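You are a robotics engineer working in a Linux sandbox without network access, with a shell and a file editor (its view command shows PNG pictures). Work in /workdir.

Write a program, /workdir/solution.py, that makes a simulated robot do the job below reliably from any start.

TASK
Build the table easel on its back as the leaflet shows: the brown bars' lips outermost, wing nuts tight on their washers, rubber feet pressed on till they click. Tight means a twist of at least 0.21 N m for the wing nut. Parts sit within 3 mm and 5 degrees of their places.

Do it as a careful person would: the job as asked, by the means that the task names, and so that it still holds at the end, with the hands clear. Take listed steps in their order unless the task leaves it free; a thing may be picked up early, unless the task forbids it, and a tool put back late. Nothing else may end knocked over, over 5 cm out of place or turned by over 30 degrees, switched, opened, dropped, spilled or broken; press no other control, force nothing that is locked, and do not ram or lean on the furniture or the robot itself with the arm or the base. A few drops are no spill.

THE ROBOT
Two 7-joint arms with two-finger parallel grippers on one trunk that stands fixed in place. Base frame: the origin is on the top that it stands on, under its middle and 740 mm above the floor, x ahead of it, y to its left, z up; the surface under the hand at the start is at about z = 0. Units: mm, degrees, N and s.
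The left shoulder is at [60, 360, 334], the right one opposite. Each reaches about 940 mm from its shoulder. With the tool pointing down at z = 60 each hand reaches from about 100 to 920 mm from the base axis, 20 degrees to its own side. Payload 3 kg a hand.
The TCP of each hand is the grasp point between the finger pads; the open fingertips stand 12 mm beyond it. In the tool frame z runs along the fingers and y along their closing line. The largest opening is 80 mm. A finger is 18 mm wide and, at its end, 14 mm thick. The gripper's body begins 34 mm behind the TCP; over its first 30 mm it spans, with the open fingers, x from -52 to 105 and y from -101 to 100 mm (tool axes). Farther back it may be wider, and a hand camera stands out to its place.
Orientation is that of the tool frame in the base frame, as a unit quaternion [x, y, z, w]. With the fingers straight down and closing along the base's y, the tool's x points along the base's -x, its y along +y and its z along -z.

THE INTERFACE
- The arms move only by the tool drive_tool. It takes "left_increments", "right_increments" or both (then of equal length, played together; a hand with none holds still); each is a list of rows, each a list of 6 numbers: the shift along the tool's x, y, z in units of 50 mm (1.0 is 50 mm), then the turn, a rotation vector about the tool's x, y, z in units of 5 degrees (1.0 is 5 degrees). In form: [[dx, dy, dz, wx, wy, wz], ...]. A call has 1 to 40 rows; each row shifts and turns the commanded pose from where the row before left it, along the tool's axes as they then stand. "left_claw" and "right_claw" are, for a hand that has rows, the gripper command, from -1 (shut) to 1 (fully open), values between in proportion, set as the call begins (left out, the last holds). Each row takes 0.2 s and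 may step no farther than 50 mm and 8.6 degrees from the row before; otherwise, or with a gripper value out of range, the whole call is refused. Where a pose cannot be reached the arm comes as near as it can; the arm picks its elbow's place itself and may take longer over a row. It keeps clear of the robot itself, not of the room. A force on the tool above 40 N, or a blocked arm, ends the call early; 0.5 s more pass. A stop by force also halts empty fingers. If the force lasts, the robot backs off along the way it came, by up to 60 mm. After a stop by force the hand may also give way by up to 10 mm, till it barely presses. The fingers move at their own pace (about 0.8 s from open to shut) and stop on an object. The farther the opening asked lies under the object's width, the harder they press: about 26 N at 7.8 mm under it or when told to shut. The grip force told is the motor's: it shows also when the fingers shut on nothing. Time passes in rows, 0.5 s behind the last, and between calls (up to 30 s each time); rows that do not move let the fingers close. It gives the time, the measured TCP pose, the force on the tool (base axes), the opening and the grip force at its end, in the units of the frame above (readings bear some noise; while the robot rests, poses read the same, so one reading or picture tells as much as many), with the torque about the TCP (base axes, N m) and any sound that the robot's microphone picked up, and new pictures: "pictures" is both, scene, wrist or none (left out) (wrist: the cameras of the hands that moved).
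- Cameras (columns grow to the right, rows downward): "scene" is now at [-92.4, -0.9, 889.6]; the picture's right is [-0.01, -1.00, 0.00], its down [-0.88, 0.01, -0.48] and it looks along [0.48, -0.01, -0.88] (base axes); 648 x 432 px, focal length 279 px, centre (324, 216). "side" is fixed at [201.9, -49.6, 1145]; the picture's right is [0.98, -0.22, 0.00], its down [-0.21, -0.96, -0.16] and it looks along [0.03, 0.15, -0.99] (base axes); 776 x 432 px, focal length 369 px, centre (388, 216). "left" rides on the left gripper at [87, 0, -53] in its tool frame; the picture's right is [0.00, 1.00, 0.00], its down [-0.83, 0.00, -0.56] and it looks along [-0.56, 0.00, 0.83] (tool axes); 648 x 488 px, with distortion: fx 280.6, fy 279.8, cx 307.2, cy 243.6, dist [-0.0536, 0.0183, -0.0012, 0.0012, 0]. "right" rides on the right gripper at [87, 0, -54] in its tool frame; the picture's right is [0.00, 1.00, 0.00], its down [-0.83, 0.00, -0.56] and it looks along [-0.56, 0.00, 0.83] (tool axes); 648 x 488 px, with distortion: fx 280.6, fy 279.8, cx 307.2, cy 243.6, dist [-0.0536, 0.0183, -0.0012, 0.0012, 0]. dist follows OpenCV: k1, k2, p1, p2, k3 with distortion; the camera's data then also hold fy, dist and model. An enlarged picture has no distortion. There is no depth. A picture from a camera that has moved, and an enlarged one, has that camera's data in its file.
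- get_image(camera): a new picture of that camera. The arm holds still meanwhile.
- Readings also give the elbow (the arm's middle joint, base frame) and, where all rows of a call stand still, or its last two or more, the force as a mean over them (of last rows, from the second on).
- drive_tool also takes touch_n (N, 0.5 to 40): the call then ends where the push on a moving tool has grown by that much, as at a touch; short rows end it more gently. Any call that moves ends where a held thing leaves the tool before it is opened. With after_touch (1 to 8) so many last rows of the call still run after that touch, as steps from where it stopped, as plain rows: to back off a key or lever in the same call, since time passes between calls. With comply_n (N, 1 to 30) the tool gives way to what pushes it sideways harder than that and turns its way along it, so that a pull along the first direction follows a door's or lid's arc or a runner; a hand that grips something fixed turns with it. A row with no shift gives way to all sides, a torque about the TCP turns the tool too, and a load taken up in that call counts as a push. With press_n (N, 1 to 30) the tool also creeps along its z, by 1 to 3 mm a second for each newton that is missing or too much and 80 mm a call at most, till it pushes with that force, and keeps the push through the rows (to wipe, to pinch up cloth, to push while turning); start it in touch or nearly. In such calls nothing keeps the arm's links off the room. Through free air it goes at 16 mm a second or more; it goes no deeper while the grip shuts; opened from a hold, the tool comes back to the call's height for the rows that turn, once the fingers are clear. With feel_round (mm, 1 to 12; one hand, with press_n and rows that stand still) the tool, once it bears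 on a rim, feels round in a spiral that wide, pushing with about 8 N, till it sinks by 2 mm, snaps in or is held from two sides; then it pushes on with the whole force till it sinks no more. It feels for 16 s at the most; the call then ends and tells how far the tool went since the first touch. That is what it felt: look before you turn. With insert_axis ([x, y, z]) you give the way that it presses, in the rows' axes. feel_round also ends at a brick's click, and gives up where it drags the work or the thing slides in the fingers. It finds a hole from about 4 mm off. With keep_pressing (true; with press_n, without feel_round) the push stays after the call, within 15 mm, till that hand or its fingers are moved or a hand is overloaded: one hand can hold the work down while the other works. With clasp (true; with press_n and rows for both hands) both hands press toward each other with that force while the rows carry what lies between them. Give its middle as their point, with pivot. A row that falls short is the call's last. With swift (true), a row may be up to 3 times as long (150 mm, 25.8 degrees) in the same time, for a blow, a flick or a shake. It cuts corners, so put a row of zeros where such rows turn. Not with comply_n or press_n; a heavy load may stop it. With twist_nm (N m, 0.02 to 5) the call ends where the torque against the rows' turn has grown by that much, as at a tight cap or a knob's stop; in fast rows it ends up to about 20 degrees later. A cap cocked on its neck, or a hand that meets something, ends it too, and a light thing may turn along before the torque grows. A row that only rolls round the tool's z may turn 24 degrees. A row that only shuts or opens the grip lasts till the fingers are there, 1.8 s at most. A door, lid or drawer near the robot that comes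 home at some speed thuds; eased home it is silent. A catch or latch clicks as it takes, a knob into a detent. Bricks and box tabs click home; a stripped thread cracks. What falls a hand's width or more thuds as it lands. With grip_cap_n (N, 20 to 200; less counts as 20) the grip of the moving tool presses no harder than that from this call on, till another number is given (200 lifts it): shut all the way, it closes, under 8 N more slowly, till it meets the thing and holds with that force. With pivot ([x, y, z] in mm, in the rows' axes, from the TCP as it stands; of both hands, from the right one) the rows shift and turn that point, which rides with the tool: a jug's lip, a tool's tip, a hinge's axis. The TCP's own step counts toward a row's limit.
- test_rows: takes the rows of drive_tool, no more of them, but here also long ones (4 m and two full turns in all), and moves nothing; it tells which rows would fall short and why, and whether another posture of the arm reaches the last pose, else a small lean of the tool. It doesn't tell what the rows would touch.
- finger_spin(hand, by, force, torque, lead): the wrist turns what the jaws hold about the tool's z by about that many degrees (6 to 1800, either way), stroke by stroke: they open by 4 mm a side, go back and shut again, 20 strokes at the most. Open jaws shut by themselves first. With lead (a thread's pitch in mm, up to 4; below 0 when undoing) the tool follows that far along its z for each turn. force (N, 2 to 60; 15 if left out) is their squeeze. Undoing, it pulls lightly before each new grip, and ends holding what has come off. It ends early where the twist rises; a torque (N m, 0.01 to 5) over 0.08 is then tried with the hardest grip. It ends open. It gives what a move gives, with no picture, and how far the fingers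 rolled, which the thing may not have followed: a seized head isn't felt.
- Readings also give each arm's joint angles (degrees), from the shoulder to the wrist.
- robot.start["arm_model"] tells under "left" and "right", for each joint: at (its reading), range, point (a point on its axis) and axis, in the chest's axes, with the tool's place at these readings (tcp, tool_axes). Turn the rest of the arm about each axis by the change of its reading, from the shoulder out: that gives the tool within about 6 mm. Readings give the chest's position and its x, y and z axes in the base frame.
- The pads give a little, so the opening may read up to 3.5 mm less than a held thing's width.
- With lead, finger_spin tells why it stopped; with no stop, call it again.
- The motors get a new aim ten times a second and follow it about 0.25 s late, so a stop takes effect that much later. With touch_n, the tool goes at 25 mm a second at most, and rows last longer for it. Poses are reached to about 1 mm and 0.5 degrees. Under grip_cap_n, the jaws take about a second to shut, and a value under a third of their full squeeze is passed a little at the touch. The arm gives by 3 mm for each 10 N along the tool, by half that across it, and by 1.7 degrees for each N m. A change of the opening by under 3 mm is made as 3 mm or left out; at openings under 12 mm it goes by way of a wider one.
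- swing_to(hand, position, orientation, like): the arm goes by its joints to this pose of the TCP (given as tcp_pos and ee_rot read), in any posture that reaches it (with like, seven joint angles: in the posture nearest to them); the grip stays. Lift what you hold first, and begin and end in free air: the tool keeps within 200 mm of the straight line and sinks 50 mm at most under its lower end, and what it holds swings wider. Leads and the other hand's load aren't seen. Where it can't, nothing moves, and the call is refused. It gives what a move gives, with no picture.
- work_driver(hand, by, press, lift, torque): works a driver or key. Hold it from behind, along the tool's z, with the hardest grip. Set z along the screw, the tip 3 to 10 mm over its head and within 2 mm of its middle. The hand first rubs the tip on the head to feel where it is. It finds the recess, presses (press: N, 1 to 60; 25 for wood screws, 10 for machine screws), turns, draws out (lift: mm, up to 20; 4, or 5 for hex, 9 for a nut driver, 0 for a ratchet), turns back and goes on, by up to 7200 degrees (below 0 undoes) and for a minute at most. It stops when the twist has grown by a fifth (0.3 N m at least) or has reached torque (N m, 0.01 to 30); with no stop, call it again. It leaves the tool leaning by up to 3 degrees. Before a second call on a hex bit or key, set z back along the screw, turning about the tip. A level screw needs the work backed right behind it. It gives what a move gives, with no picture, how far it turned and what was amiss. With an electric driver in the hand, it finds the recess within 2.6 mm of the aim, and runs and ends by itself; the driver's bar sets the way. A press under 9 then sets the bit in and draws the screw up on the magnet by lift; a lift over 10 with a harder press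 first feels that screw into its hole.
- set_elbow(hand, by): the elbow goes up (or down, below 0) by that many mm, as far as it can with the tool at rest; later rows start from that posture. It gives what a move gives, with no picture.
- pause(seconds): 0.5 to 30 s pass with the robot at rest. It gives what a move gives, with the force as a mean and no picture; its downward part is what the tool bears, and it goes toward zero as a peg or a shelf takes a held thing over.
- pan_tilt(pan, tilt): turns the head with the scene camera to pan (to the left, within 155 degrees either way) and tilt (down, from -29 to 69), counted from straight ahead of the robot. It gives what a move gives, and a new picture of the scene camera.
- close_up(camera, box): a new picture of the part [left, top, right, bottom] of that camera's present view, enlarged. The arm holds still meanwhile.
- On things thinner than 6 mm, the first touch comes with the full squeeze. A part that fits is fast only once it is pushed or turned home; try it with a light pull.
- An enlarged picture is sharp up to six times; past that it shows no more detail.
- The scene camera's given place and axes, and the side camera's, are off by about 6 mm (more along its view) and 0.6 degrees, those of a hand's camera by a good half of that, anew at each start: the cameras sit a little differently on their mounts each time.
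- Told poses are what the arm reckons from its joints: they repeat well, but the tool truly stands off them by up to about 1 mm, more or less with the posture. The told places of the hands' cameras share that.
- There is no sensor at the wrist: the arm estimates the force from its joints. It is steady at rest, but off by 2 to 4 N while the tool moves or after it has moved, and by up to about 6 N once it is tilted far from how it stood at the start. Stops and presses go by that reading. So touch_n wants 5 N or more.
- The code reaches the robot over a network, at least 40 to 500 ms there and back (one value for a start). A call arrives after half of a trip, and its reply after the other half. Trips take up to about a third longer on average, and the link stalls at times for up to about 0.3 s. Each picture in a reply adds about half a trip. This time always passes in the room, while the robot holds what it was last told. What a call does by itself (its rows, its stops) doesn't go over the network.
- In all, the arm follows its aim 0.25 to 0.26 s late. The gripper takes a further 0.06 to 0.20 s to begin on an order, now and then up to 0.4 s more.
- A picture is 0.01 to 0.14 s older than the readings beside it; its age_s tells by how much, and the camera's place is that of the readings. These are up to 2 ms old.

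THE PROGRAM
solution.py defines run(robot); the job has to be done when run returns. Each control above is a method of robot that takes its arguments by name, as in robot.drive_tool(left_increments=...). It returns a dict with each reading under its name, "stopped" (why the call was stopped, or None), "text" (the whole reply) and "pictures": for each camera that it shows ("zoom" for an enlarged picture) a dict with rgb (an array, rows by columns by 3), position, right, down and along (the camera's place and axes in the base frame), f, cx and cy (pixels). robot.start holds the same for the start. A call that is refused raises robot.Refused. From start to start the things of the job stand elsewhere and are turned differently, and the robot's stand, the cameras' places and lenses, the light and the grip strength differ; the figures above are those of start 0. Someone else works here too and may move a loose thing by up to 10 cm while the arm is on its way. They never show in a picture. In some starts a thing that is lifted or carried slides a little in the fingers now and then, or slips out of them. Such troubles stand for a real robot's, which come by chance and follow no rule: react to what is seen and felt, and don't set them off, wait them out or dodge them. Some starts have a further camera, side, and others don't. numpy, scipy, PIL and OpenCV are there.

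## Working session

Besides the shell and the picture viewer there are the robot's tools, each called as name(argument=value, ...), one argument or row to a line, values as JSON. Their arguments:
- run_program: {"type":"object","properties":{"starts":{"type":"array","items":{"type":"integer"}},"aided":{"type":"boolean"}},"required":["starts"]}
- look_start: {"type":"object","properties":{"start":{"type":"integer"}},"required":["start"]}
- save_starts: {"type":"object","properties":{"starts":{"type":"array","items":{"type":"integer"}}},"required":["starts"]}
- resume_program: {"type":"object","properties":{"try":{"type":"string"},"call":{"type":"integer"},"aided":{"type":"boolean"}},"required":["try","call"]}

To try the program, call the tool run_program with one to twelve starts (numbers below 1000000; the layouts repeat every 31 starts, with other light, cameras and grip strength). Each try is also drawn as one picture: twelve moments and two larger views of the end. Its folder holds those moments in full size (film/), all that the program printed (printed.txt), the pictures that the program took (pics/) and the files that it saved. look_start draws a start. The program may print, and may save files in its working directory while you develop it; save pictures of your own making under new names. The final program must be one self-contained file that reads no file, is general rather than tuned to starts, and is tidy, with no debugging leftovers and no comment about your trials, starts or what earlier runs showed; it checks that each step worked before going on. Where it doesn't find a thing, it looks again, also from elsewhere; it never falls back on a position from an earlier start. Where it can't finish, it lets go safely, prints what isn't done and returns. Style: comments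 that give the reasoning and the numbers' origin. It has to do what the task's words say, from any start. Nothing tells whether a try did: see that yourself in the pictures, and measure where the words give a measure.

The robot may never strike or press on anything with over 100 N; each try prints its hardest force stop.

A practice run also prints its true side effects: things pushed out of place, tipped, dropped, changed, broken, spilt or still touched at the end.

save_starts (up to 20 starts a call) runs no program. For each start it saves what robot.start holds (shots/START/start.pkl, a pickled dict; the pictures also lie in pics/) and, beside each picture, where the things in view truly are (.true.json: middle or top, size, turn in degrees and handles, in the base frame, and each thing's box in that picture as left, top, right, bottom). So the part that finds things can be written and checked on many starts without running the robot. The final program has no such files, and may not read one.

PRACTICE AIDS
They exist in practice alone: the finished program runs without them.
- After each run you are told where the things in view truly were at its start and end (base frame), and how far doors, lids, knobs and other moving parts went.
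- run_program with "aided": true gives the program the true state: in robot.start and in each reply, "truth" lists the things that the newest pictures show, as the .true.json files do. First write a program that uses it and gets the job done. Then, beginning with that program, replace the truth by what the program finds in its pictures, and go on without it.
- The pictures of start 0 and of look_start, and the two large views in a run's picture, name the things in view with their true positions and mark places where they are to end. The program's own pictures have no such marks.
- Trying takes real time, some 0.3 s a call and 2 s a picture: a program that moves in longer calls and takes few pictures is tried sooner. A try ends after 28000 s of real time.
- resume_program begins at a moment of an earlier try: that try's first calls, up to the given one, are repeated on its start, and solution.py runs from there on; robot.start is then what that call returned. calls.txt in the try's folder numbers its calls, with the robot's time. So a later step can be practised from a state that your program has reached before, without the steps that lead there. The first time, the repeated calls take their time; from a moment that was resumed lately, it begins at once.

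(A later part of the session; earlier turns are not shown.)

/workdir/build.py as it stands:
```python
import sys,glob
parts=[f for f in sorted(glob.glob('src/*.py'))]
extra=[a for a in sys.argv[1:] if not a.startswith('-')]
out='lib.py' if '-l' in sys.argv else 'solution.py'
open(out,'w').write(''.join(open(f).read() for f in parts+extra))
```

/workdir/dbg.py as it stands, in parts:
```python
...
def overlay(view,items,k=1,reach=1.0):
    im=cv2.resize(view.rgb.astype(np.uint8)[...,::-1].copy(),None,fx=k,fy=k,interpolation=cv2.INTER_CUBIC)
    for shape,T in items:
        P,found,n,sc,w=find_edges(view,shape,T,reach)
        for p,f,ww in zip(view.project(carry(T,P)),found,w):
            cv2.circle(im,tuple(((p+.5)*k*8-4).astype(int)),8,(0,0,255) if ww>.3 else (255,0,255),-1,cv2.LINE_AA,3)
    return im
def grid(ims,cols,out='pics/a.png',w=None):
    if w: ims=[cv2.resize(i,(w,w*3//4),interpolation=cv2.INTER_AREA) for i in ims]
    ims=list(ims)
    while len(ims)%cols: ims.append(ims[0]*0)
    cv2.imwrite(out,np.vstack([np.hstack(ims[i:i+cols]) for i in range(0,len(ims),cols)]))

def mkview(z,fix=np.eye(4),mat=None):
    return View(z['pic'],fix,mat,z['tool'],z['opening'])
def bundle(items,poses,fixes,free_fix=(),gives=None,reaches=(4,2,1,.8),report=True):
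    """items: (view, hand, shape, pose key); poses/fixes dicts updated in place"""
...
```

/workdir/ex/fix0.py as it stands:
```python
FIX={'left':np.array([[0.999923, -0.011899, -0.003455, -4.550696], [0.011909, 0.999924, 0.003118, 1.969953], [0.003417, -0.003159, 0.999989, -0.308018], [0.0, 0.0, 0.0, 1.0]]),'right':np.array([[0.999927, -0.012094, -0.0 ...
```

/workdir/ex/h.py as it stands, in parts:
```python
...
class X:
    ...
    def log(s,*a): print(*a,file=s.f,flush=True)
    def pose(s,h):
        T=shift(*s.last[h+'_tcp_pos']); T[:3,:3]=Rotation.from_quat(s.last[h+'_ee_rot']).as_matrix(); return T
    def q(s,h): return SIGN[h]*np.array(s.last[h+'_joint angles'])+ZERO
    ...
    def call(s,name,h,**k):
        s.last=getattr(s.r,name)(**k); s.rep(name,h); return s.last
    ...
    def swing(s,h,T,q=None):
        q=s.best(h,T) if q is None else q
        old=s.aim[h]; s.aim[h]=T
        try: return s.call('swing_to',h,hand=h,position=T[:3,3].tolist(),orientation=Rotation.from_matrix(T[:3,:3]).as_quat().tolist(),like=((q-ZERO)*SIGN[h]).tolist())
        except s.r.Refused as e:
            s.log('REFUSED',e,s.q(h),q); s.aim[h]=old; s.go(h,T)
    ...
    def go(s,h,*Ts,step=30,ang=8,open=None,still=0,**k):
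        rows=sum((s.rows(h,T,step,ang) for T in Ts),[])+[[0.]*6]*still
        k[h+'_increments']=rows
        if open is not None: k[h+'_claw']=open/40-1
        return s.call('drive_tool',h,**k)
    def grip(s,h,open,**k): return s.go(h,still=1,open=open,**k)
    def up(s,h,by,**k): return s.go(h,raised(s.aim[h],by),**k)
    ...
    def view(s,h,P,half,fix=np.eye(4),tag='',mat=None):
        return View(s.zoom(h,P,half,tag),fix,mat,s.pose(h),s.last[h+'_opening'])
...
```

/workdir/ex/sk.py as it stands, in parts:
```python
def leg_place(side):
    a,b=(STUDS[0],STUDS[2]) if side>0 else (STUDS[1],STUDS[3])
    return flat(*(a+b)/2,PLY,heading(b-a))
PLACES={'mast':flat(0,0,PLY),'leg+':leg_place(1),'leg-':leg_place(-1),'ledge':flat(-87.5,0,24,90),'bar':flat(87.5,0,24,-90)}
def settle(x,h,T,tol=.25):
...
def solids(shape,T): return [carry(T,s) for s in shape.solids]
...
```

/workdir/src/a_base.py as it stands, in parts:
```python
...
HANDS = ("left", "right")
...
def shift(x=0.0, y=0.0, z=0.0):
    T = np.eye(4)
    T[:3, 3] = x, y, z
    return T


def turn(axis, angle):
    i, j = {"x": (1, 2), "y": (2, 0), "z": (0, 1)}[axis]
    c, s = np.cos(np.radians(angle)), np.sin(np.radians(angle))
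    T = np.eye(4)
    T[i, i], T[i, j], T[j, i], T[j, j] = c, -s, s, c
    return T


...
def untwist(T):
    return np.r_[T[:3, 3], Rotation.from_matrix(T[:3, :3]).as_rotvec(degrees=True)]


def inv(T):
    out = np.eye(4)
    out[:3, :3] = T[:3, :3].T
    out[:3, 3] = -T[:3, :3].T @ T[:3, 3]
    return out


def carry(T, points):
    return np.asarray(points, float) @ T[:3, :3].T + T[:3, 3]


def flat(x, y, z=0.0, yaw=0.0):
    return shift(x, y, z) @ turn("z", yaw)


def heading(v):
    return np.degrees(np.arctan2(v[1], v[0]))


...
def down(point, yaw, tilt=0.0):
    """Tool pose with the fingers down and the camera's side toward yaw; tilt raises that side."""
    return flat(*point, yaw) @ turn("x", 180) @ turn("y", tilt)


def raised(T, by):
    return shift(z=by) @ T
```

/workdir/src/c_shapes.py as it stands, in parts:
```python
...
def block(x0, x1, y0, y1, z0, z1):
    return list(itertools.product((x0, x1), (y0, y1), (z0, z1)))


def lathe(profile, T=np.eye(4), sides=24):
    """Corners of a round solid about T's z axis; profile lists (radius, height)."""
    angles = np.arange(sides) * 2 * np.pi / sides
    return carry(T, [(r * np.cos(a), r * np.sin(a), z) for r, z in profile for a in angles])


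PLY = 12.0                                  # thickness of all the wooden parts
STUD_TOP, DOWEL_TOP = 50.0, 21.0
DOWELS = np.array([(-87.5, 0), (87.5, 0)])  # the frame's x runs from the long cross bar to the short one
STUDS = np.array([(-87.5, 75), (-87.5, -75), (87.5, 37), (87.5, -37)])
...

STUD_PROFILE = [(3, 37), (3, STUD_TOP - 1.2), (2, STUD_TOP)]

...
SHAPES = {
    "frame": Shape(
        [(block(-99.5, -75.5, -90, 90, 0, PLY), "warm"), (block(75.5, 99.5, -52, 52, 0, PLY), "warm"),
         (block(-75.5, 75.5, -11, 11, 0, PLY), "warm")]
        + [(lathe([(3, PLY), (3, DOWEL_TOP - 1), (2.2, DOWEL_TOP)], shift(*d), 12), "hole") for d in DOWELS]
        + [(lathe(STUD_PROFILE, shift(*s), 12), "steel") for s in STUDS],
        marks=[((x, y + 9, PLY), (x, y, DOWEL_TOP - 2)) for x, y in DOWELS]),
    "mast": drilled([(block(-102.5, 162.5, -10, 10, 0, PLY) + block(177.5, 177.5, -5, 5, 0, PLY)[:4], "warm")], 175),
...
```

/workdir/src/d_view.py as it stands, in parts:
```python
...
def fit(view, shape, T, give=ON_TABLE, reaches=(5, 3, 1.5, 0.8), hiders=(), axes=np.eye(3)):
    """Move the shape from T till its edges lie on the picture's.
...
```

View /workdir/pics/a.png

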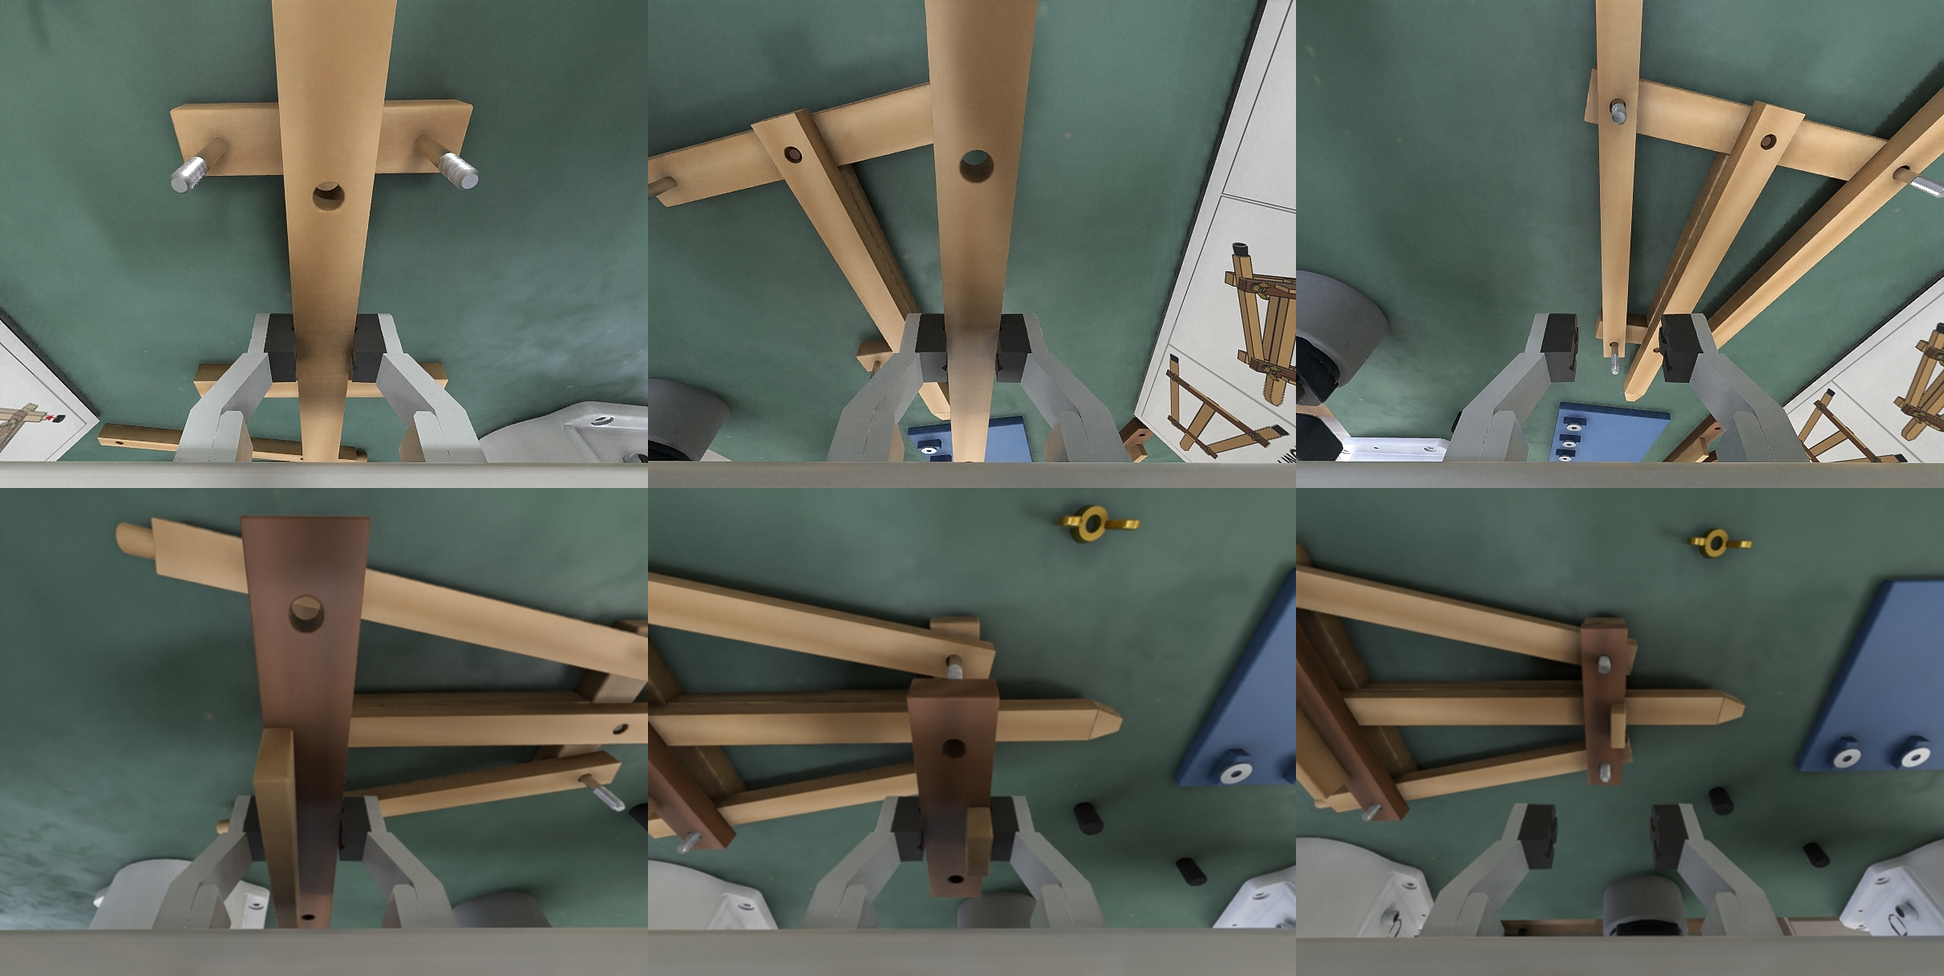

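```bash
cd /workdir && python3 - <<'EOF'
s=open('src/c_shapes.py').read()
s=s.replace("""PLY = 12.0                                  # thickness of all the wooden parts
STUD_TOP, DOWEL_TOP = 50.0, 21.0""","""FRAME_TOP, PLY = 14.0, 12.0                 # thickness of the frame, and of the sticks and bars
STUD_TOP, DOWEL_TOP = 50.0, 22.0""")
s=s.replace("""-90, 90, 0, PLY), "warm"), (block(75.5, 99.5, -52, 52, 0, PLY)""","""-90, 90, 0, FRAME_TOP), "warm"), (block(75.5, 99.5, -52, 52, 0, FRAME_TOP)""")
s=s.replace("-11, 11, 0, PLY)","-11, 11, 0, FRAME_TOP)")
s=s.replace("lathe([(3, PLY), (3, DOWEL_TOP - 1), (2.2, DOWEL_TOP)]","lathe([(3, FRAME_TOP), (3, DOWEL_TOP)]").replace("(x, y + 9, PLY)","(x, y + 9, FRAME_TOP)")
s=s.replace("STUD_PROFILE = [(3, 37), (3, STUD_TOP - 1.2), (2, STUD_TOP)]","STUD_PROFILE = [(3, 39), (3, STUD_TOP - 1), (2.2, STUD_TOP)]")
open('src/c_shapes.py','w').write(s)
EOF
cat > t.py <<'EOF'
from dbg import *
Z=pickle.load(open('runs/011_start0/zooms.pkl','rb'))
items=[(mkview(z),z['hand'],SHAPES['frame'],'F') for z in Z[2:14]]
poses={'F':flat(290,129,0,-90.4)}; fixes=pickle.load(open('fix0.pkl','rb'))
E=bundle(items,poses,fixes,HANDS,reaches=(4,2,1,.8),report=24)
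print(poses['F'][:3,3],heading(poses['F'][:,0]),{h:untwist(f) for h,f in fixes.items()})
for v,h,sh,k in items:
    T,s=fit(v,sh,poses['F'],give=np.array([30,30,10,0,0,30.]),reaches=(1.5,.8)); print(h,T[:3,3],heading(T[:,0]),s)
pickle.dump(fixes,open('fix0.pkl','wb'))
open('ex/fix0.py','w').write('FIX={'+','.join(f"'{h}':np.array({np.round(m,6).tolist()})" for h,m in fixes.items())+'}\n')
EOF
python3 t.py; sed -i 's/flat(\*(a+b)\/2,PLY,/flat(*(a+b)\/2,14,/; s/flat(0,0,PLY)/flat(0,0,14)/; s/,0,24,/,0,26,/g' ex/sk.py; tail -2 runs/012_start0/calls.txt
```

```text
('F', 0, (0, 0, 1), (-1, 0, 0)) 155 model-too-big 0.09 sd 0.43
('F', 0, (0, 0, 1), (0, -1, 0)) 52 model-too-big -0.04 sd 0.26
('F', 0, (0, 0, 1), (0, 1, 0)) 58 model-too-big 0.07 sd 0.19
('F', 0, (0, 0, 1), (1, 0, 0)) 177 model-too-big -0.07 sd 0.40
('F', 0, (0, 1, 0), (1, 0, 0)) 55 model-too-big 0.39 sd 0.36
('F', 0, (1, 0, 0), (0, -1, 0)) 50 model-too-big 0.24 sd 0.46
('F', 0, (1, 0, 0), (0, 0, -1)) 178 model-too-big 0.31 sd 0.39
('F', 1, (-1, 0, 0), (0, -1, 0)) 52 model-too-big 0.49 sd 0.43
('F', 1, (-1, 0, 0), (0, 0, -1)) 106 model-too-big 0.35 sd 0.50
('F', 1, (0, 0, 1), (-1, 0, 0)) 119 model-too-big -0.14 sd 0.66
('F', 1, (0, 0, 1), (0, -1, 0)) 64 model-too-big 0.04 sd 0.13
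('F', 1, (0, 0, 1), (0, 1, 0)) 67 model-too-big 0.07 sd 0.21
('F', 1, (0, 0, 1), (1, 0, 0)) 106 model-too-big 0.13 sd 0.54
('F', 1, (0, 1, 0), (-1, 0, 0)) 59 model-too-big 0.59 sd 0.38
('F', 2, (0, -1, 0), (0, 0, -1)) 80 model-too-big -0.03 sd 0.18
('F', 2, (0, 0, 1), (0, -1, 0)) 192 model-too-big -0.05 sd 0.15
('F', 2, (0, 0, 1), (0, 1, 0)) 192 model-too-big -0.04 sd 0.23
('F', 2, (0, 1, 0), (0, 0, -1)) 48 model-too-big -0.10 sd 0.22
('F', 3, (0, -1, 0), (0, -1, 0)) 27 model-too-big 0.18 sd 0.13
('F', 3, (0, 1, 0), (0, 1, 0)) 24 model-too-big 0.03 sd 0.15
('F', 4, (0, -1, 0), (0, -1, 0)) 24 model-too-big 0.20 sd 0.19
('F', 4, (0, 1, 0), (0, 1, 0)) 24 model-too-big 0.07 sd 0.18
('F', 5, (0, -1, 0), (-1, -1, 0)) 28 model-too-big 0.12 sd 0.50
('F', 6, (-1, 1, 0), (0, 1, 0)) 24 model-too-big 0.03 sd 0.45
('F', 7, (-1, 1, 0), (0, 1, 0)) 31 model-too-big -0.10 sd 0.32
('F', 7, (0, -1, 0), (1, -1, 0)) 24 model-too-big -0.19 sd 0.32
('F', 8, (0, -1, 0), (-1, -1, 0)) 25 model-too-big 0.23 sd 0.39
[290.   129.16   0.  ] -90.91476772122041 {'left': array([-4.27,  2.89, -1.71, -0.09, -0.21,  0.51]), 'right': array([ 1.05,  3.6 , -5.95,  0.07,  0.18,  0.58])}
right [290.01 129.39  -0.13] -90.92755899640271 0.8533936845914029
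right [289.99 129.41  -0.22] -90.9241388686919 0.920316301703163
right [290.17 129.89   0.13] -90.95364440350352 0.8599621344615679
right [289.77 129.5   -0.6 ] -90.93644318948873 0.9043519172490788
right [290.11 129.37  -0.55] -90.9356758401548 0.9024216524216524
right [290.06 129.34  -0.17] -90.92510208072191 0.8948927668170032
left [290.14 128.66   0.51] -90.86618751023474 0.8563848364492956
left [290.26 128.3    0.44] -90.89083996151301 0.9153504351265411
left [290.06 128.89  -0.21] -90.90447492915935 0.7899292738273226
left [289.93 128.63   0.05] -90.91698645475645 0.9041317798497476
left [289.89 129.     0.09] -90.89436456131726 0.890995953291698
left [289.75 128.66   0.42] -90.96112593941824 0.8680247855366339
119 196.5 s drive_tool
120 196.7 s close_up
```

```bash
cd /workdir && cat >> ex/sk.py <<'EOF'
def above(P,yaw,height):
    T=down((0,0,0),yaw); return shift(*(np.array(P)+(0,0,height)))@T@shift(-75,0,53.5)
def small(x,h,kind,T0,yaw,G,stud,syaw,off=(0,0)):
    sh=SHAPES[kind]
    x.swing(h,above(T0[:3,3],yaw,130)); x.grip(h,32 if kind=='washer' else 46)
    v=x.view(h,T0[:3,3],25,FIX[h],kind+' above',mat=MAT[h])
    T,s=fit(v,sh,T0,give=np.array([10,10,0,0,0,0 if kind=='washer' else 10.]),reaches=(3,2,1,.6)); x.log('part',T[:3,3],heading(T[:,0]),s); x.pics[-1]['items']=[(kind,T)]
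    if kind=='washer': T=flat(*T[:3,3],yaw)
    x.go(h,raised(T@G,25)); x.view(h,T0[:3,3],35,FIX[h],kind+' near',mat=MAT[h]); x.pics[-1]['items']=[(kind,T)]
    x.go(h,T@G,step=8); x.grip(h,0); held=inv(x.pose(h))@T; held[1,3]=0
    x.up(h,70,step=20)
    x.swing(h,above(stud,syaw,110))
    v=x.view(h,stud,20,FIX[h],'stud above',mat=MAT[h])
    S,s=fit(v,SHAPES['stud'],shift(*stud[:2]),give=np.array([10,10,0,0,0,0.]),reaches=(3,2,1,.6)); x.log('stud',S[:3,3],s); x.pics[-1]['items']=[('stud',S)]
    tool=shift(*S[:2,3],50)@turn('z',syaw-heading(G[:,0]))@inv(held)
    x.go(h,raised(tool,20))
    v=x.view(h,carry(x.pose(h),(0,0,18)),32,FIX[h],kind+' hover',mat=MAT[h])
    P=x.pose(h)@held
    T,s=fit(v,sh,P,give=np.array([3,3,1,5,5,0 if kind=='washer' else 5.]),reaches=(2,1,.6),axes=x.pose(h)[:3,:3]); x.log('in hand',held[:3,3],untwist(inv(P)@T),(inv(x.pose(h))@T)[:3,3],s)
    S2,s=fit(v,SHAPES['stud'],S,give=np.array([10,10,0,0,0,0.]),reaches=(2,1,.6),hiders=solids(sh,T)); x.log('stud side',S2[:3,3],s); x.pics[-1]['items']=[('stud',S2),(kind,T)]
    tool=shift(*off)@tool
    x.go(h,raised(tool,2.5),step=8)
    x.go(h,raised(tool,-13),step=2,touch_n=5); x.log('depth',tool[2,3]-x.pose(h)[2,3])
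    x.aim[h]=x.pose(h)
    x.view(h,carry(x.pose(h),(0,0,8)),32,FIX[h],kind+' on',mat=MAT[h])
    return tool
MAT={'right':np.array([-.3,-.08,4.6]),'left':np.array([-.3,-.08,4.6])}
EOF
cat > ex/p3.py <<'EOF'
def main(x):
    F=flat(290.6,129.2,0,-91); h='right'
    x.up(h,60); v=x.view(h,(290,50,0),300); MAT[h]=v.mat; x.log(v.mat)
    studs=carry(F,np.c_[STUDS,[50]*4])
    for i,(w,off) in enumerate((((242,-142,17),(0,0)),((242,-194,17),(0,0)),((242,-246,17),(1.5,0)),((242,-298,17),(0,2.5)))):
        tool=small(x,h,'washer',shift(*w),180,down((0,0,9),0),studs[[2,3,0,1][i]],180,off)
        if tool[2,3]-x.pose(h)[2,3]<3:
            x.go(h,still=3,press_n=8,feel_round=5); x.log('depth',tool[2,3]-x.pose(h)[2,3]); x.aim[h]=x.pose(h)
            x.view(h,carry(x.pose(h),(0,0,8)),32,FIX[h],'felt',mat=MAT[h])
        x.grip(h,26); x.up(h,60)
    tool=small(x,h,'nut',flat(379,-18,0,-94),176,down((0,0,16),-90),studs[2],180)
EOF
python3 build.py ex/h.py ex/fix0.py ex/sk.py ex/p3.py; cat > show.py <<'EOF'
from dbg import *
import sys
run=sys.argv[1] if sys.argv[1]!='-' else sorted(glob.glob('runs/*'))[-1]
Z=pickle.load(open(run+'/zooms.pkl','rb')); fixes=pickle.load(open('fix0.pkl','rb'))
cols=int(sys.argv[2]); w=int(sys.argv[3]); ims=[]
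for i in sys.argv[4:]:
    z=Z[int(i)]; v=mkview(z,fixes[z['hand']],np.array([-.3,-.08,4.6]))
    im=overlay(v,[(SHAPES[k],T) for k,T in z.get('items',[])]); cv2.putText(im,i+' '+z['tag'],(5,22),0,.7,(255,255,255),2); ims.append(im)
grid(ims,cols,w=w)
EOF
```

```text
(no output)
```

resume_program(
  try="012_start0",
  call=119,
  aided=true,
)

```text
start 0: the program ran to its end; ended at 307 s after 87 calls; force stops 0; side effects: te nut0 is still touched; picture: runs/013_start0/film.png
truly, at the start (base frame, mm): easel back frame middle [207.0, 146.0, 25.0], turned -34.0 degrees; easel leg middle [370.0, 345.0, 6.0], turned -11.0 degrees; easel leg middle [354.0, 415.0, 6.0], turned 3.0 degrees; easel mast middle [413.0, 478.0, 6.0], turned -170.0 degrees; canvas ledge middle [419.0, -198.0, 16.0], turned -93.0 degrees; top clamp bar middle [482.0, -211.0, 12.0], turned -108.0 degrees; wing nut middle [512.0, -343.0, 9.0], turned -103.0 degrees; wing nut middle [450.0, -319.0, 9.0], turned -179.0 degrees; wing nut middle [207.0, -368.0, 9.0], turned 138.0 degrees; rubber foot middle [102.0, -181.0, 10.0], turned 97.0 degrees; rubber foot middle [187.0, -60.0, 10.0], turned 169.0 degrees; easel leaflet middle [582.0, 74.0, 133.0], turned -91.0 degrees; fittings board middle [290.0, -220.0, 9.0], turned -90.0 degrees
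truly, at the end (base frame, mm): easel back frame middle [290.0, 129.0, 25.0], turned -91.0 degrees; easel leg middle [229.0, 155.0, 20.0], turned 110.0 degrees; easel leg middle [352.0, 154.0, 20.0], turned 96.0 degrees; easel mast middle [290.0, 92.0, 20.0], turned -91.0 degrees; canvas ledge middle [291.0, 216.0, 42.0], turned 179.0 degrees; top clamp bar middle [290.0, 42.0, 38.0], turned 179.0 degrees; easel washer middle [326.0, 41.0, 39.0], turned 89.0 degrees; easel washer middle [253.0, 42.0, 39.0], turned 90.0 degrees; wing nut middle [326.0, 41.0, 54.0], turned -90.0 degrees; wing nut middle [450.0, -319.0, 9.0], turned -179.0 degrees; wing nut middle [207.0, -368.0, 9.0], turned 138.0 degrees; rubber foot middle [102.0, -181.0, 10.0], turned 97.0 degrees; rubber foot middle [187.0, -60.0, 10.0], turned 169.0 degrees; easel leaflet middle [587.0, 73.0, 133.0], turned -90.0 degrees; fittings board middle [290.0, -220.0, 9.0], turned -90.0 degrees; black paint pan middle [303.0, 609.0, 6.0], turned -92.0 degrees
```

```bash
cd /workdir && cut -c1-330 $(ls -d runs/* | tail -1)/log.txt | grep -v -e swing_to -e zoom| sed 's/ M \[[^]]*\]//; s/STOP stopped in row.*asked.*/TOUCH/; s/drive_tool //' | grep -e TOUCH -e '^[a-zA-Z[]' -e feel -e ' 2[0-9]\.[0-9] *$'; python3 show.py - 4 480 1 2 3 4 5 15 16 21 22 23 24 25 26 27
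```

```text
[-0.21 -0.09  4.53]
part [ 242.42 -141.17   17.  ] 0.0 1.0
9 202.2 r [ 242.7 -141.4   26. ] err [ 0.28 -0.23  0.   -0.   -0.23  0.  ] F [ 0.8  1.2 -0.7] open 16.8 26.5  
stud [326.18  41.53   0.  ] 0.861111111111111
13 207.7 r [326.2  42.1  79. ] err [-0.27  0.57  0.    0.11  0.    0.11] F [ 0.7 -0.1 -0.3] open 16.8 26.0  
in hand [0.32 0.   9.  ] [-0.45  0.57  0.16 -0.74  0.47  0.  ] [-0.14 -0.57  8.84] 0.8713568087606731
stud side [325.99  40.71   0.  ] 0.7844023782485083
15 209.3 r [326.5  41.9  61.6] err [0.03 0.37 0.1  0.11 0.11 0.11] F [ 1.2 -1.  -0.9] open 16.8 25.9  
16 211.6 r [326.4  41.6  50.5] err [-0.07  0.07  4.5  -0.    0.11  0.11] F [ 0.7 -0.6 -0.2] open 16.8 26.2 TOUCH
depth 8.500000000000007
part [ 242.39 -193.11   17.  ] 0.0 1.0
26 224.1 r [ 242.2 -193.1   26.2] err [-0.19  0.01  0.2   0.23 -0.23  0.11] F [ 1.2 -0.8 -1.4] open 16.8 26.1  
stud [251.98  42.27   0.  ] 0.8130475713147058
30 231.4 r [251.7  42.2  78.6] err [-0.09 -0.03 -0.6  -0.23  0.23  0.  ] F [-0.8  0.4 -1. ] open 16.8 26.0  
in hand [-0.15  0.    9.2 ] [ 0.    0.33  0.05 -0.35  0.18  0.  ] [-0.15 -0.33  9.15] 0.8412698412698413
stud side [251.72  41.39   0.  ] 0.8525641025641024
32 233.1 r [251.8  42.9  61.8] err [ 0.01  0.67  0.1  -0.23  0.23  0.11] F [ 1.2 -0.6 -1.7] open 16.8 25.6  
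33 234.4 r [251.9  42.9  58.8] err [ 0.11  0.67 12.6  -0.23  0.23  0.11] F [ 0.7 -0.7  1. ] open 16.8 26.4 TOUCH
depth 0.399806627240352
depth 8.899806627240352
part [ 242.52 -245.26   17.  ] 0.0 1.0
45 249.2 r [ 274.7 -245.    42.6] err [32.18  0.26 16.6   0.11  0.   -0.11] F [ 0.1  0.9 -0.7] open 0.0 20.5  
stud [366.45 216.96   0.  ] 0.8519212284849749
49 255.2 r [398.5 216.4  95.4] err [-0.14 -0.45 -0.2   0.   -0.    0.11] F [ 0.3  0.5 -0.1] open 0.0 20.3  
in hand [32.18  0.   25.6 ] [0. 0. 0. 0. 0. 0.] [32.18  0.   25.6 ] 0.0
stud side [366.45 216.96   0.  ] 0.0
51 256.8 r [400.1 217.2  78.3] err [-0.04  0.35  0.2  -0.11  0.11  0.11] F [ 0.1 -0.3  0. ] open 0.0 20.0  
52 259.1 r [400.4 216.8  62.9] err [ 0.26 -0.05  0.3  -0.11  0.11  0.11] F [0.5 0.1 0.3] open 0.0 20.4  
depth 12.699258723463224
part [ 242.36 -297.29   17.  ] 0.0 1.0
62 273.2 r [ 261.4 -297.4   36.6] err [19.04 -0.11 10.6  -0.   -0.    0.11] F [-0.9 -0.4 -0.8] open 0.0 20.3  
63 274.8 r [ 261.  -297.3  107. ] err [18.64 -0.01 11.   -0.11 -0.23  0.23] F [ 0.1 -0.7 -0.8] open 0.0 20.3  
stud [216.   218.66   0.  ] 0.718897592328075
66 282.0 r [235.1 218.2  89.6] err [ 0.06 -0.5   0.   -0.11 -0.    0.23] F [ 0.6 -0.2 -1.4] open 0.0 20.6  
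in hand [19.04  0.   19.6 ] [ 0.43  0.4  -0.04  0.02  0.   -0.  ] [19.48 -0.4  19.64] 0.12365510288832918
stud side [216.   218.66   0.  ] 0.0
68 283.7 r [235.1 220.6  72.1] err [ 0.06 -0.6   0.   -0.    0.11  0.11] F [-0.9  0.5 -0.3] open 0.0 20.6  
69 286.0 r [235.3 221.8  56.7] err [0.26 0.6  0.1  0.   0.   0.11] F [-0.2  0.  -1.8] open 0.0 20.2  
depth 12.899999999999991
part [378.73 -17.39   0.  ] -94.35659623813932 0.8336228072536556
79 298.8 r [378.5 -17.4  15.9] err [-0.23 -0.01 -0.1  -0.23 -0.11 -0.  ] F [ 0.4 -0.5  0.1] open 31.6 25.5  
80 300.3 r [378.  -18.   86.1] err [-0.73 -0.61  0.1  -0.35 -0.1  -0.  ] F [ 0.  -0.1 -1.9] open 31.6 25.7  
stud [326.5  41.3   0. ] 0.5839014892696386
83 303.1 r [326.7  41.2  86.4] err [ 0.43 -0.16  0.5  -0.   -0.11 -0.23] F [ 0.3 -0.7 -1.2] open 31.6 26.0  
in hand [-0.19  0.   15.9 ] [ 0.12 -0.23 -0.09  0.32 -0.63  0.88] [ 0.04 -0.12 15.99] 0.5393499089770165
stud side [326.31  41.56   0.  ] 0.6537287304798762
85 304.8 r [326.3  41.   68.8] err [ 0.03 -0.36  0.4  -0.    0.01 -0.23] F [ 0.4 -0.3 -0.7] open 31.6 25.9  
86 306.6 r [326.4  40.8  61.4] err [ 0.13 -0.56  8.5  -0.23  0.01 -0.23] F [ 1.  -0.2  0.3] open 31.6 26.3 TOUCH
depth 4.49965626012294Traceback (most recent call last):
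  File "/workdir/show.py", line 7, in <module>
    z=Z[int(i)]; v=mkview(z,fixes[z['hand']],np.array([-.3,-.08,4.6]))
      ~^^^^^^^^
IndexError: list index out of range
```

```bash
cd /workdir && grep zoom runs/013_start0/log.txt | tr '\n' ';'; sed -n '/^33 /,/^37 /p' runs/013_start0/log.txt | cut -c1-700 | tail -4;  python3 show.py - 4 480 1 2 3 4 5 8 9 10 22 23 24 25 26
```

```text
2 zoom 0 ;5 zoom 1 washer above;7 zoom 2 washer near;12 zoom 3 stud above;14 zoom 4 washer hover;17 zoom 5 washer on;22 zoom 6 washer above;24 zoom 7 washer near;29 zoom 8 stud above;31 zoom 9 washer hover;34 zoom 10 washer on;36 zoom 11 felt;41 zoom 12 washer above;43 zoom 13 washer near;48 zoom 14 stud above;50 zoom 15 washer hover;53 zoom 16 washer on;58 zoom 17 washer above;60 zoom 18 washer near;65 zoom 19 stud above;67 zoom 20 washer hover;70 zoom 21 washer on;75 zoom 22 nut above;77 zoom 23 nut near;82 zoom 24 stud above;84 zoom 25 nut hover;87 zoom 26 nut on;35 237.9 drive_tool r [253.3  42.7  50.3] err [ 1.4 -0.2 -8.5  0.   0.   0. ] F [ 0.1  1.2 -1.4] M [-0.33 -0.11  0.08] open 16.8 26.0 STOP stopped in row 3 (right hand): it sank and bears again, or is held from two sides; the commanded pose is now the measured one ['the right tool went since the first touch: [1.0, -0.3, -8.3]', 'stopped in row 3 (right hand): it sank and bears again, or is held from two sides; the commanded pose is now the measured one']
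depth 8.899806627240352
36 zoom 11 felt
37 239.3 drive_tool r [253.3  42.6  50.2] err [ 0.  -0.1 -0.1  0.   0.   0. ] F [-0.9  1.  -1.6] M [-0.24 -0.18  0.11] open 25.8 0.1  
```

View /workdir/pics/a.png

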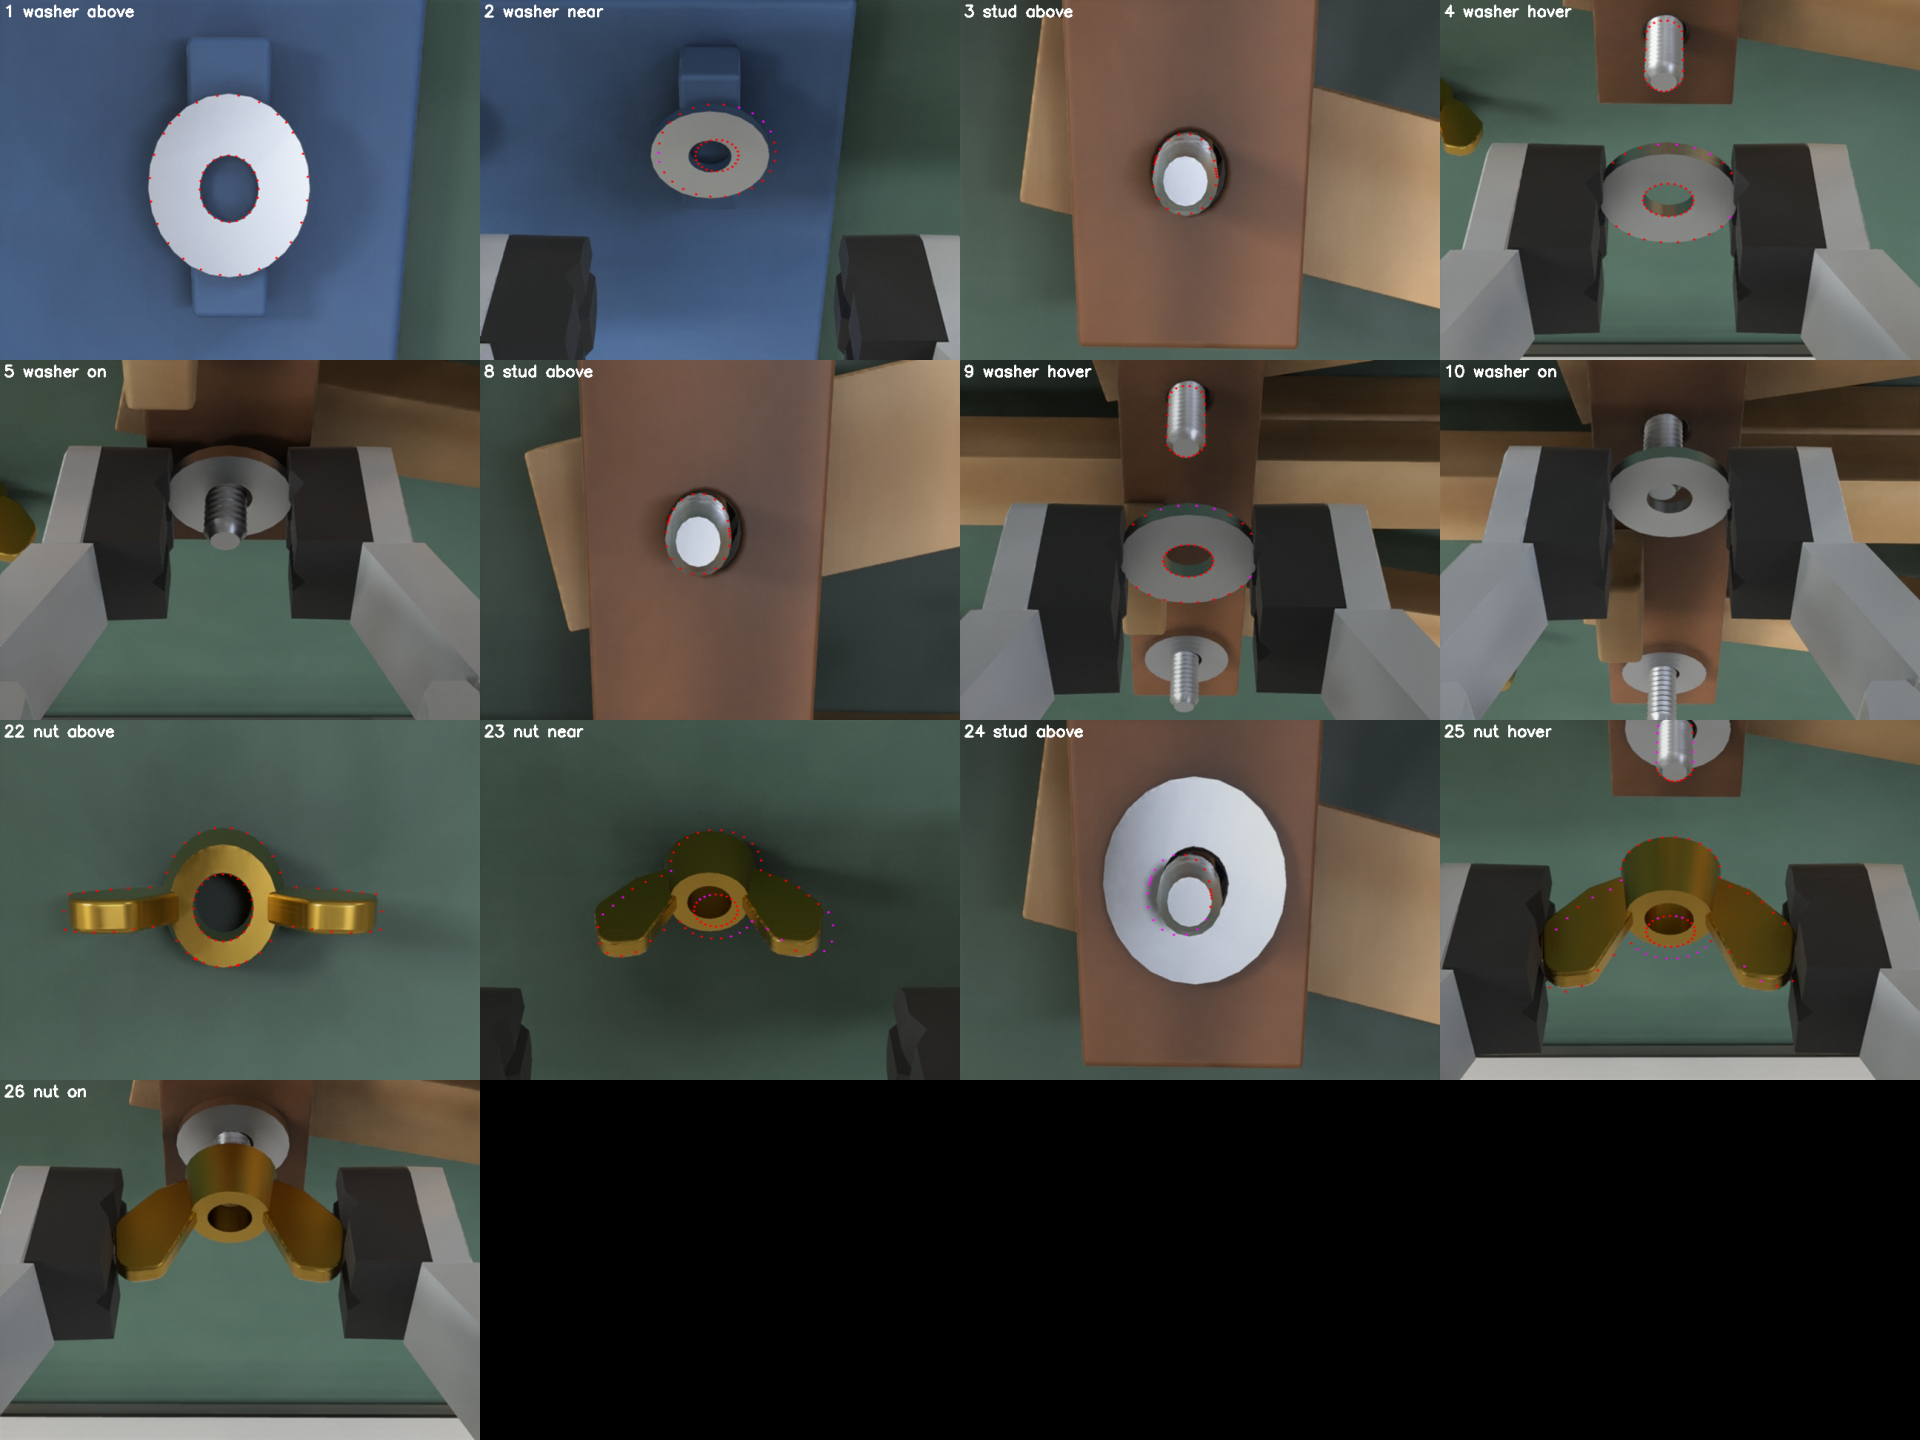

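```bash
cd /workdir && tail -2 runs/013_start0/calls.txt; cat > ex/p4.py <<'EOF'
def roll(x,h,by,dz=0,step=20,**k):
    r=x.go(h,x.aim[h]@shift(z=dz)@turn('z',by/2),x.aim[h]@shift(z=dz)@turn('z',by),ang=step,**k)
    x.log('   yaw',heading(x.pose(h)[:,0]).round(1),x.q(h))
def main(x):
    h='right'; x.log(x.q(h),[l for l in x.last['text'].split('\n') if 'allow' in l])
    roll(x,h,30,.1); roll(x,h,30,.1)
    x.go(h,still=4,press_n=5); x.aim[h]=x.pose(h)
    roll(x,h,60,press_n=5); x.aim[h]=x.pose(h)
    x.view(h,carry(x.pose(h),(0,0,8)),32,FIX[h],'nut',mat=MAT[h])
    x.grip(h,42); roll(x,h,-180); x.view(h,carry(x.pose(h),(0,0,8)),32,FIX[h],'open',mat=MAT[h])
    x.grip(h,0); roll(x,h,180,press_n=5,twist_nm=.3); x.aim[h]=x.pose(h)
    x.up(h,3,step=1); x.up(h,-3,step=1)
    x.grip(h,42); roll(x,h,-180); x.grip(h,0); roll(x,h,180,.5,twist_nm=.3); x.aim[h]=x.pose(h)
    x.view(h,carry(x.pose(h),(0,0,8)),32,FIX[h],'nut',mat=MAT[h])
    x.grip(h,42); roll(x,h,-180); x.grip(h,0)
    for i in range(3):
        x.call('finger_spin',h,hand=h,by=720,force=15,torque=.25,lead=1); x.aim[h]=x.pose(h); x.log('   yaw',heading(x.pose(h)[:,0]).round(1),x.q(h))
        x.view(h,carry(x.pose(h),(0,0,8)),32,FIX[h],'spun',mat=MAT[h])
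    x.up(h,60); x.view(h,(290,50,30),300,FIX[h],'end',mat=MAT[h])
EOF
python3 build.py ex/h.py ex/fix0.py ex/sk.py ex/p4.py
```

```text
205 306.6 s drive_tool
206 306.8 s close_up
```

resume_program(
  try="013_start0",
  call=205,
  aided=true,
)

```text
start 0: the program ran to its end; ended at 360 s after 28 calls; force stops 0; side effects: none; picture: runs/014_start0/film.png
truly, at the start (base frame, mm): easel back frame middle [207.0, 146.0, 25.0], turned -34.0 degrees; easel leg middle [370.0, 345.0, 6.0], turned -11.0 degrees; easel leg middle [354.0, 415.0, 6.0], turned 3.0 degrees; easel mast middle [413.0, 478.0, 6.0], turned -170.0 degrees; canvas ledge middle [419.0, -198.0, 16.0], turned -93.0 degrees; top clamp bar middle [482.0, -211.0, 12.0], turned -108.0 degrees; wing nut middle [512.0, -343.0, 9.0], turned -103.0 degrees; wing nut middle [450.0, -319.0, 9.0], turned -179.0 degrees; wing nut middle [207.0, -368.0, 9.0], turned 138.0 degrees; rubber foot middle [102.0, -181.0, 10.0], turned 97.0 degrees; rubber foot middle [187.0, -60.0, 10.0], turned 169.0 degrees; easel leaflet middle [582.0, 74.0, 133.0], turned -91.0 degrees; fittings board middle [290.0, -220.0, 9.0], turned -90.0 degrees
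truly, at the end (base frame, mm): easel back frame middle [290.0, 137.0, 25.0], turned -87.0 degrees; easel leg middle [226.0, 159.0, 20.0], turned -92.0 degrees; easel leg middle [350.0, 166.0, 20.0], turned -71.0 degrees; easel mast middle [292.0, 99.0, 20.0], turned -87.0 degrees; canvas ledge middle [284.0, 224.0, 42.0], turned -177.0 degrees; top clamp bar middle [294.0, 49.0, 38.0], turned -177.0 degrees; easel washer middle [331.0, 51.0, 39.0], turned 56.0 degrees; easel washer middle [257.0, 47.0, 39.0], turned 58.0 degrees; easel washer middle [242.0, -246.0, 18.0], turned 90.0 degrees; easel washer middle [242.0, -298.0, 18.0], turned 90.0 degrees; wing nut middle [372.0, 13.0, 5.0], turned -98.0 degrees; wing nut middle [512.0, -343.0, 9.0], turned -103.0 degrees; wing nut middle [450.0, -319.0, 9.0], turned -179.0 degrees; wing nut middle [207.0, -368.0, 9.0], turned 138.0 degrees; rubber foot middle [102.0, -181.0, 10.0], turned 97.0 degrees; rubber foot middle [187.0, -60.0, 10.0], turned 169.0 degrees
```

```bash
cd /workdir && cut -c1-520 $(ls -d runs/* | tail -1)/log.txt | grep -v -e zoom| sed 's/drive_tool //; s/STOP.*\(\[.*\)/STOP \1/' ; python3 show.py - 4 480 0 1 2 3 4 5 6
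```

```text
[  51.8   19.5    4.  -140.1   -3.8  159.4  104.2] ["right joints allow a turn about the tool's z of: [100.0, -310.0]"]
1 321.6 r [326.7  41.1  65.8] err [ 0.1   0.   -0.    0.09 -0.23  0.32] F [-0.2 -0.3 -2.2] M [-0.11  0.05  0.08] open 31.6 25.3  
   yaw 150.2 [  58.3   19.5   -1.7 -140.2    1.2  159.7  130.4]
2 322.7 r [327.   40.8  65.9] err [ 0.4  -0.3   0.2   0.02 -0.06  0.53] F [ 0.2 -0.6 -1. ] M [-0.18  0.01  0.02] open 31.6 25.7  
   yaw 120.4 [  64.5   19.6   -7.1 -140.1    6.6  159.4  156.2]
3 324.2 r [327.2  40.7  65.5] err [ 0.6  -0.4  -0.2   0.02 -0.06  0.53] F [-1.1 -2.4  5.6] M [-0.23  0.07  0.01] open 31.6 25.5  
4 325.7 r [325.4  37.   63. ] err [-1.8  -3.7  -2.5  -0.11  1.03 22.62] F [ 0.2 -0.2 -1.6] M [ 0.06 -0.08 -0.03] open 31.6 26.4 STOP ['right hand out of reach, approached as far as the arm can: row 4 (row 4: joint 7 at its end (1 is at the shoulder); short by 0.0 mm and 9.0 degrees)', 'stops so far: 1', "stopped in row 4 (right hand): the arm was blocked (arm near the robot's body); 
   yaw 83.0 [ 108.2   30.4  -46.3 -137.    47.5  149.4  164.7]
6 327.1 r [326.2  35.9  63. ] err [ 0.8  -1.1   0.    0.17  0.15 -0.  ] F [-0.6 -0.3 -1.5] M [-0.05  0.02 -0.06] open 41.6 0.1  ['stops so far: 1']
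7 329.8 r [325.3  36.1  63.2] err [-0.1  -0.9   0.2   0.09  0.08  0.48] F [ 0.1  0.2 -1. ] M [ 0.07 -0.11 -0.17] open 41.6 0.0  ['stops so far: 1']
   yaw -96.5 [  71.    20.2  -13.  -140.2   14.   158.4    7.2]
9 331.7 r [325.5  36.   63.1] err [ 0.1  -1.    0.1   0.09  0.08  0.07] F [-0.8  0.2 -0.8] M [ 0.13 -0.16 -0.13] open 31.2 26.5  ['stops so far: 1']
10 333.9 r [324.5  36.6  62. ] err [ -0.9   -0.4   -1.     2.48   1.08 121.9 ] F [-0.4  0.3  0.2] M [-0.28  0.03 -0.03] open 31.2 26.5 STOP ['stops so far: 1', 'stopped in row 4 (right hand): the torque grew by the amount asked; the commanded pose is now the measured one']
   yaw -155.0 [  81.2   21.6  -21.8 -139.5   23.2  157.1   59.2]
11 335.3 r [324.8  36.   65.2] err [ 0.3 -0.6  0.2  0.   0.   0. ] F [-0.1 -1.  -2.3] M [-0.09 -0.05 -0.04] open 31.2 25.6  ['stops so far: 1']
12 336.6 r [324.8  36.3  62.2] err [ 0.3 -0.3  0.2  0.   0.   0. ] F [-0.4 -0.6 -1.9] M [ 0.2  -0.15 -0.13] open 31.2 26.2  ['stops so far: 1']
13 337.7 r [324.8  36.3  62.1] err [ 0.3 -0.3  0.1  0.   0.   0. ] F [-0.3 -0.5 -2.1] M [ 0.18 -0.15 -0.15] open 42.0 0.0  ['stops so far: 1']
14 340.4 r [325.1  36.8  62.3] err [0.6  0.2  0.3  0.09 0.14 0.22] F [-0.4 -0.3 -1.3] M [-0.16 -0.1  -0.18] open 42.0 0.1  ['stops so far: 1']
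   yaw 25.2 [  42.1   20.3   12.3 -140.1   -9.1  158.5  -97.9]
15 341.7 r [324.9  36.6  62.2] err [ 0.4   0.    0.2   0.06  0.25 -0.14] F [-0.3  0.1 -1.6] M [-0.16  0.   -0.09] open 0.0 19.9  ['stops so far: 1']
16 345.2 r [324.7  36.3  61.3] err [ 0.21 -0.3  -0.2   0.22  0.05 -0.59] F [-0.8 -1.8 -1.3] M [-0.04 -0.07 -0.19] open 0.0 19.6  ['stops so far: 1']
   yaw -155.6 [  81.7   21.9  -22.2 -139.5   24.3  157.2   58.9]
18 346.9 r [324.7  36.3  61.4] err [ 0.    0.    0.1   0.01 -0.    0.45] F [-0.9 -1.2 -2.4] M [ 0.06 -0.07  0.08] open 42.2 0.0  ['stops so far: 1']
19 349.6 r [324.7  36.5  62.2] err [ 0.    0.2   0.9  -0.06 -0.25  0.59] F [-0.6 -1.6 -1.3] M [0.04 0.01 0.04] open 42.2 0.0  ['stops so far: 1']
   yaw 25.0 [  43.    20.2   11.6 -140.4   -9.2  159.   -97.6]
20 350.9 r [325.1  36.1  62. ] err [ 0.4  -0.2   0.7  -0.17 -0.27  0.45] F [ 0.  -1.6 -1.6] M [0.01 0.   0.05] open 0.0 20.1  ['stops so far: 1']
21 353.1 finger_spin r [325.1  36.2  62. ] err [ 0.4  -0.1   0.7  -0.17 -0.27  0.45] F [-0.1 -1.6 -1.7] M [ 0.01 -0.02  0.05] open 0.0 20.2 STOP ['stops so far: 1', 'fingers rolled: 0.0', 'strokes: 0', 'stopped: the jaws are shut, and hold nothing']
   yaw 24.8 [  43.    20.2   11.5 -140.3   -9.1  158.9  -97.4]
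23 355.7 finger_spin r [325.1  36.2  62. ] err [0. 0. 0. 0. 0. 0.] F [-0.1 -1.5 -1.7] M [ 0.01 -0.01  0.05] open 0.0 20.2 STOP ['stops so far: 1', 'fingers rolled: 0.0', 'strokes: 0', 'stopped: the jaws are shut, and hold nothing']
   yaw 24.8 [  43.    20.2   11.5 -140.3   -9.1  158.9  -97.4]
25 358.2 finger_spin r [325.1  36.2  62. ] err [0. 0. 0. 0. 0. 0.] F [-0.2 -1.5 -1.7] M [ 0.01 -0.02  0.04] open 0.0 19.7 STOP ['stops so far: 1', 'fingers rolled: 0.0', 'strokes: 0', 'stopped: the jaws are shut, and hold nothing']
   yaw 24.8 [  43.    20.2   11.5 -140.3   -9.1  158.9  -97.4]
27 359.6 r [324.2  36.1 121.1] err [-0.9 -0.1 -0.9  0.   0.   0. ] F [ 0.5  0.6 -0.7] M [-0.4   0.07 -0.14] open 0.0 20.2  ['stops so far: 1']
```

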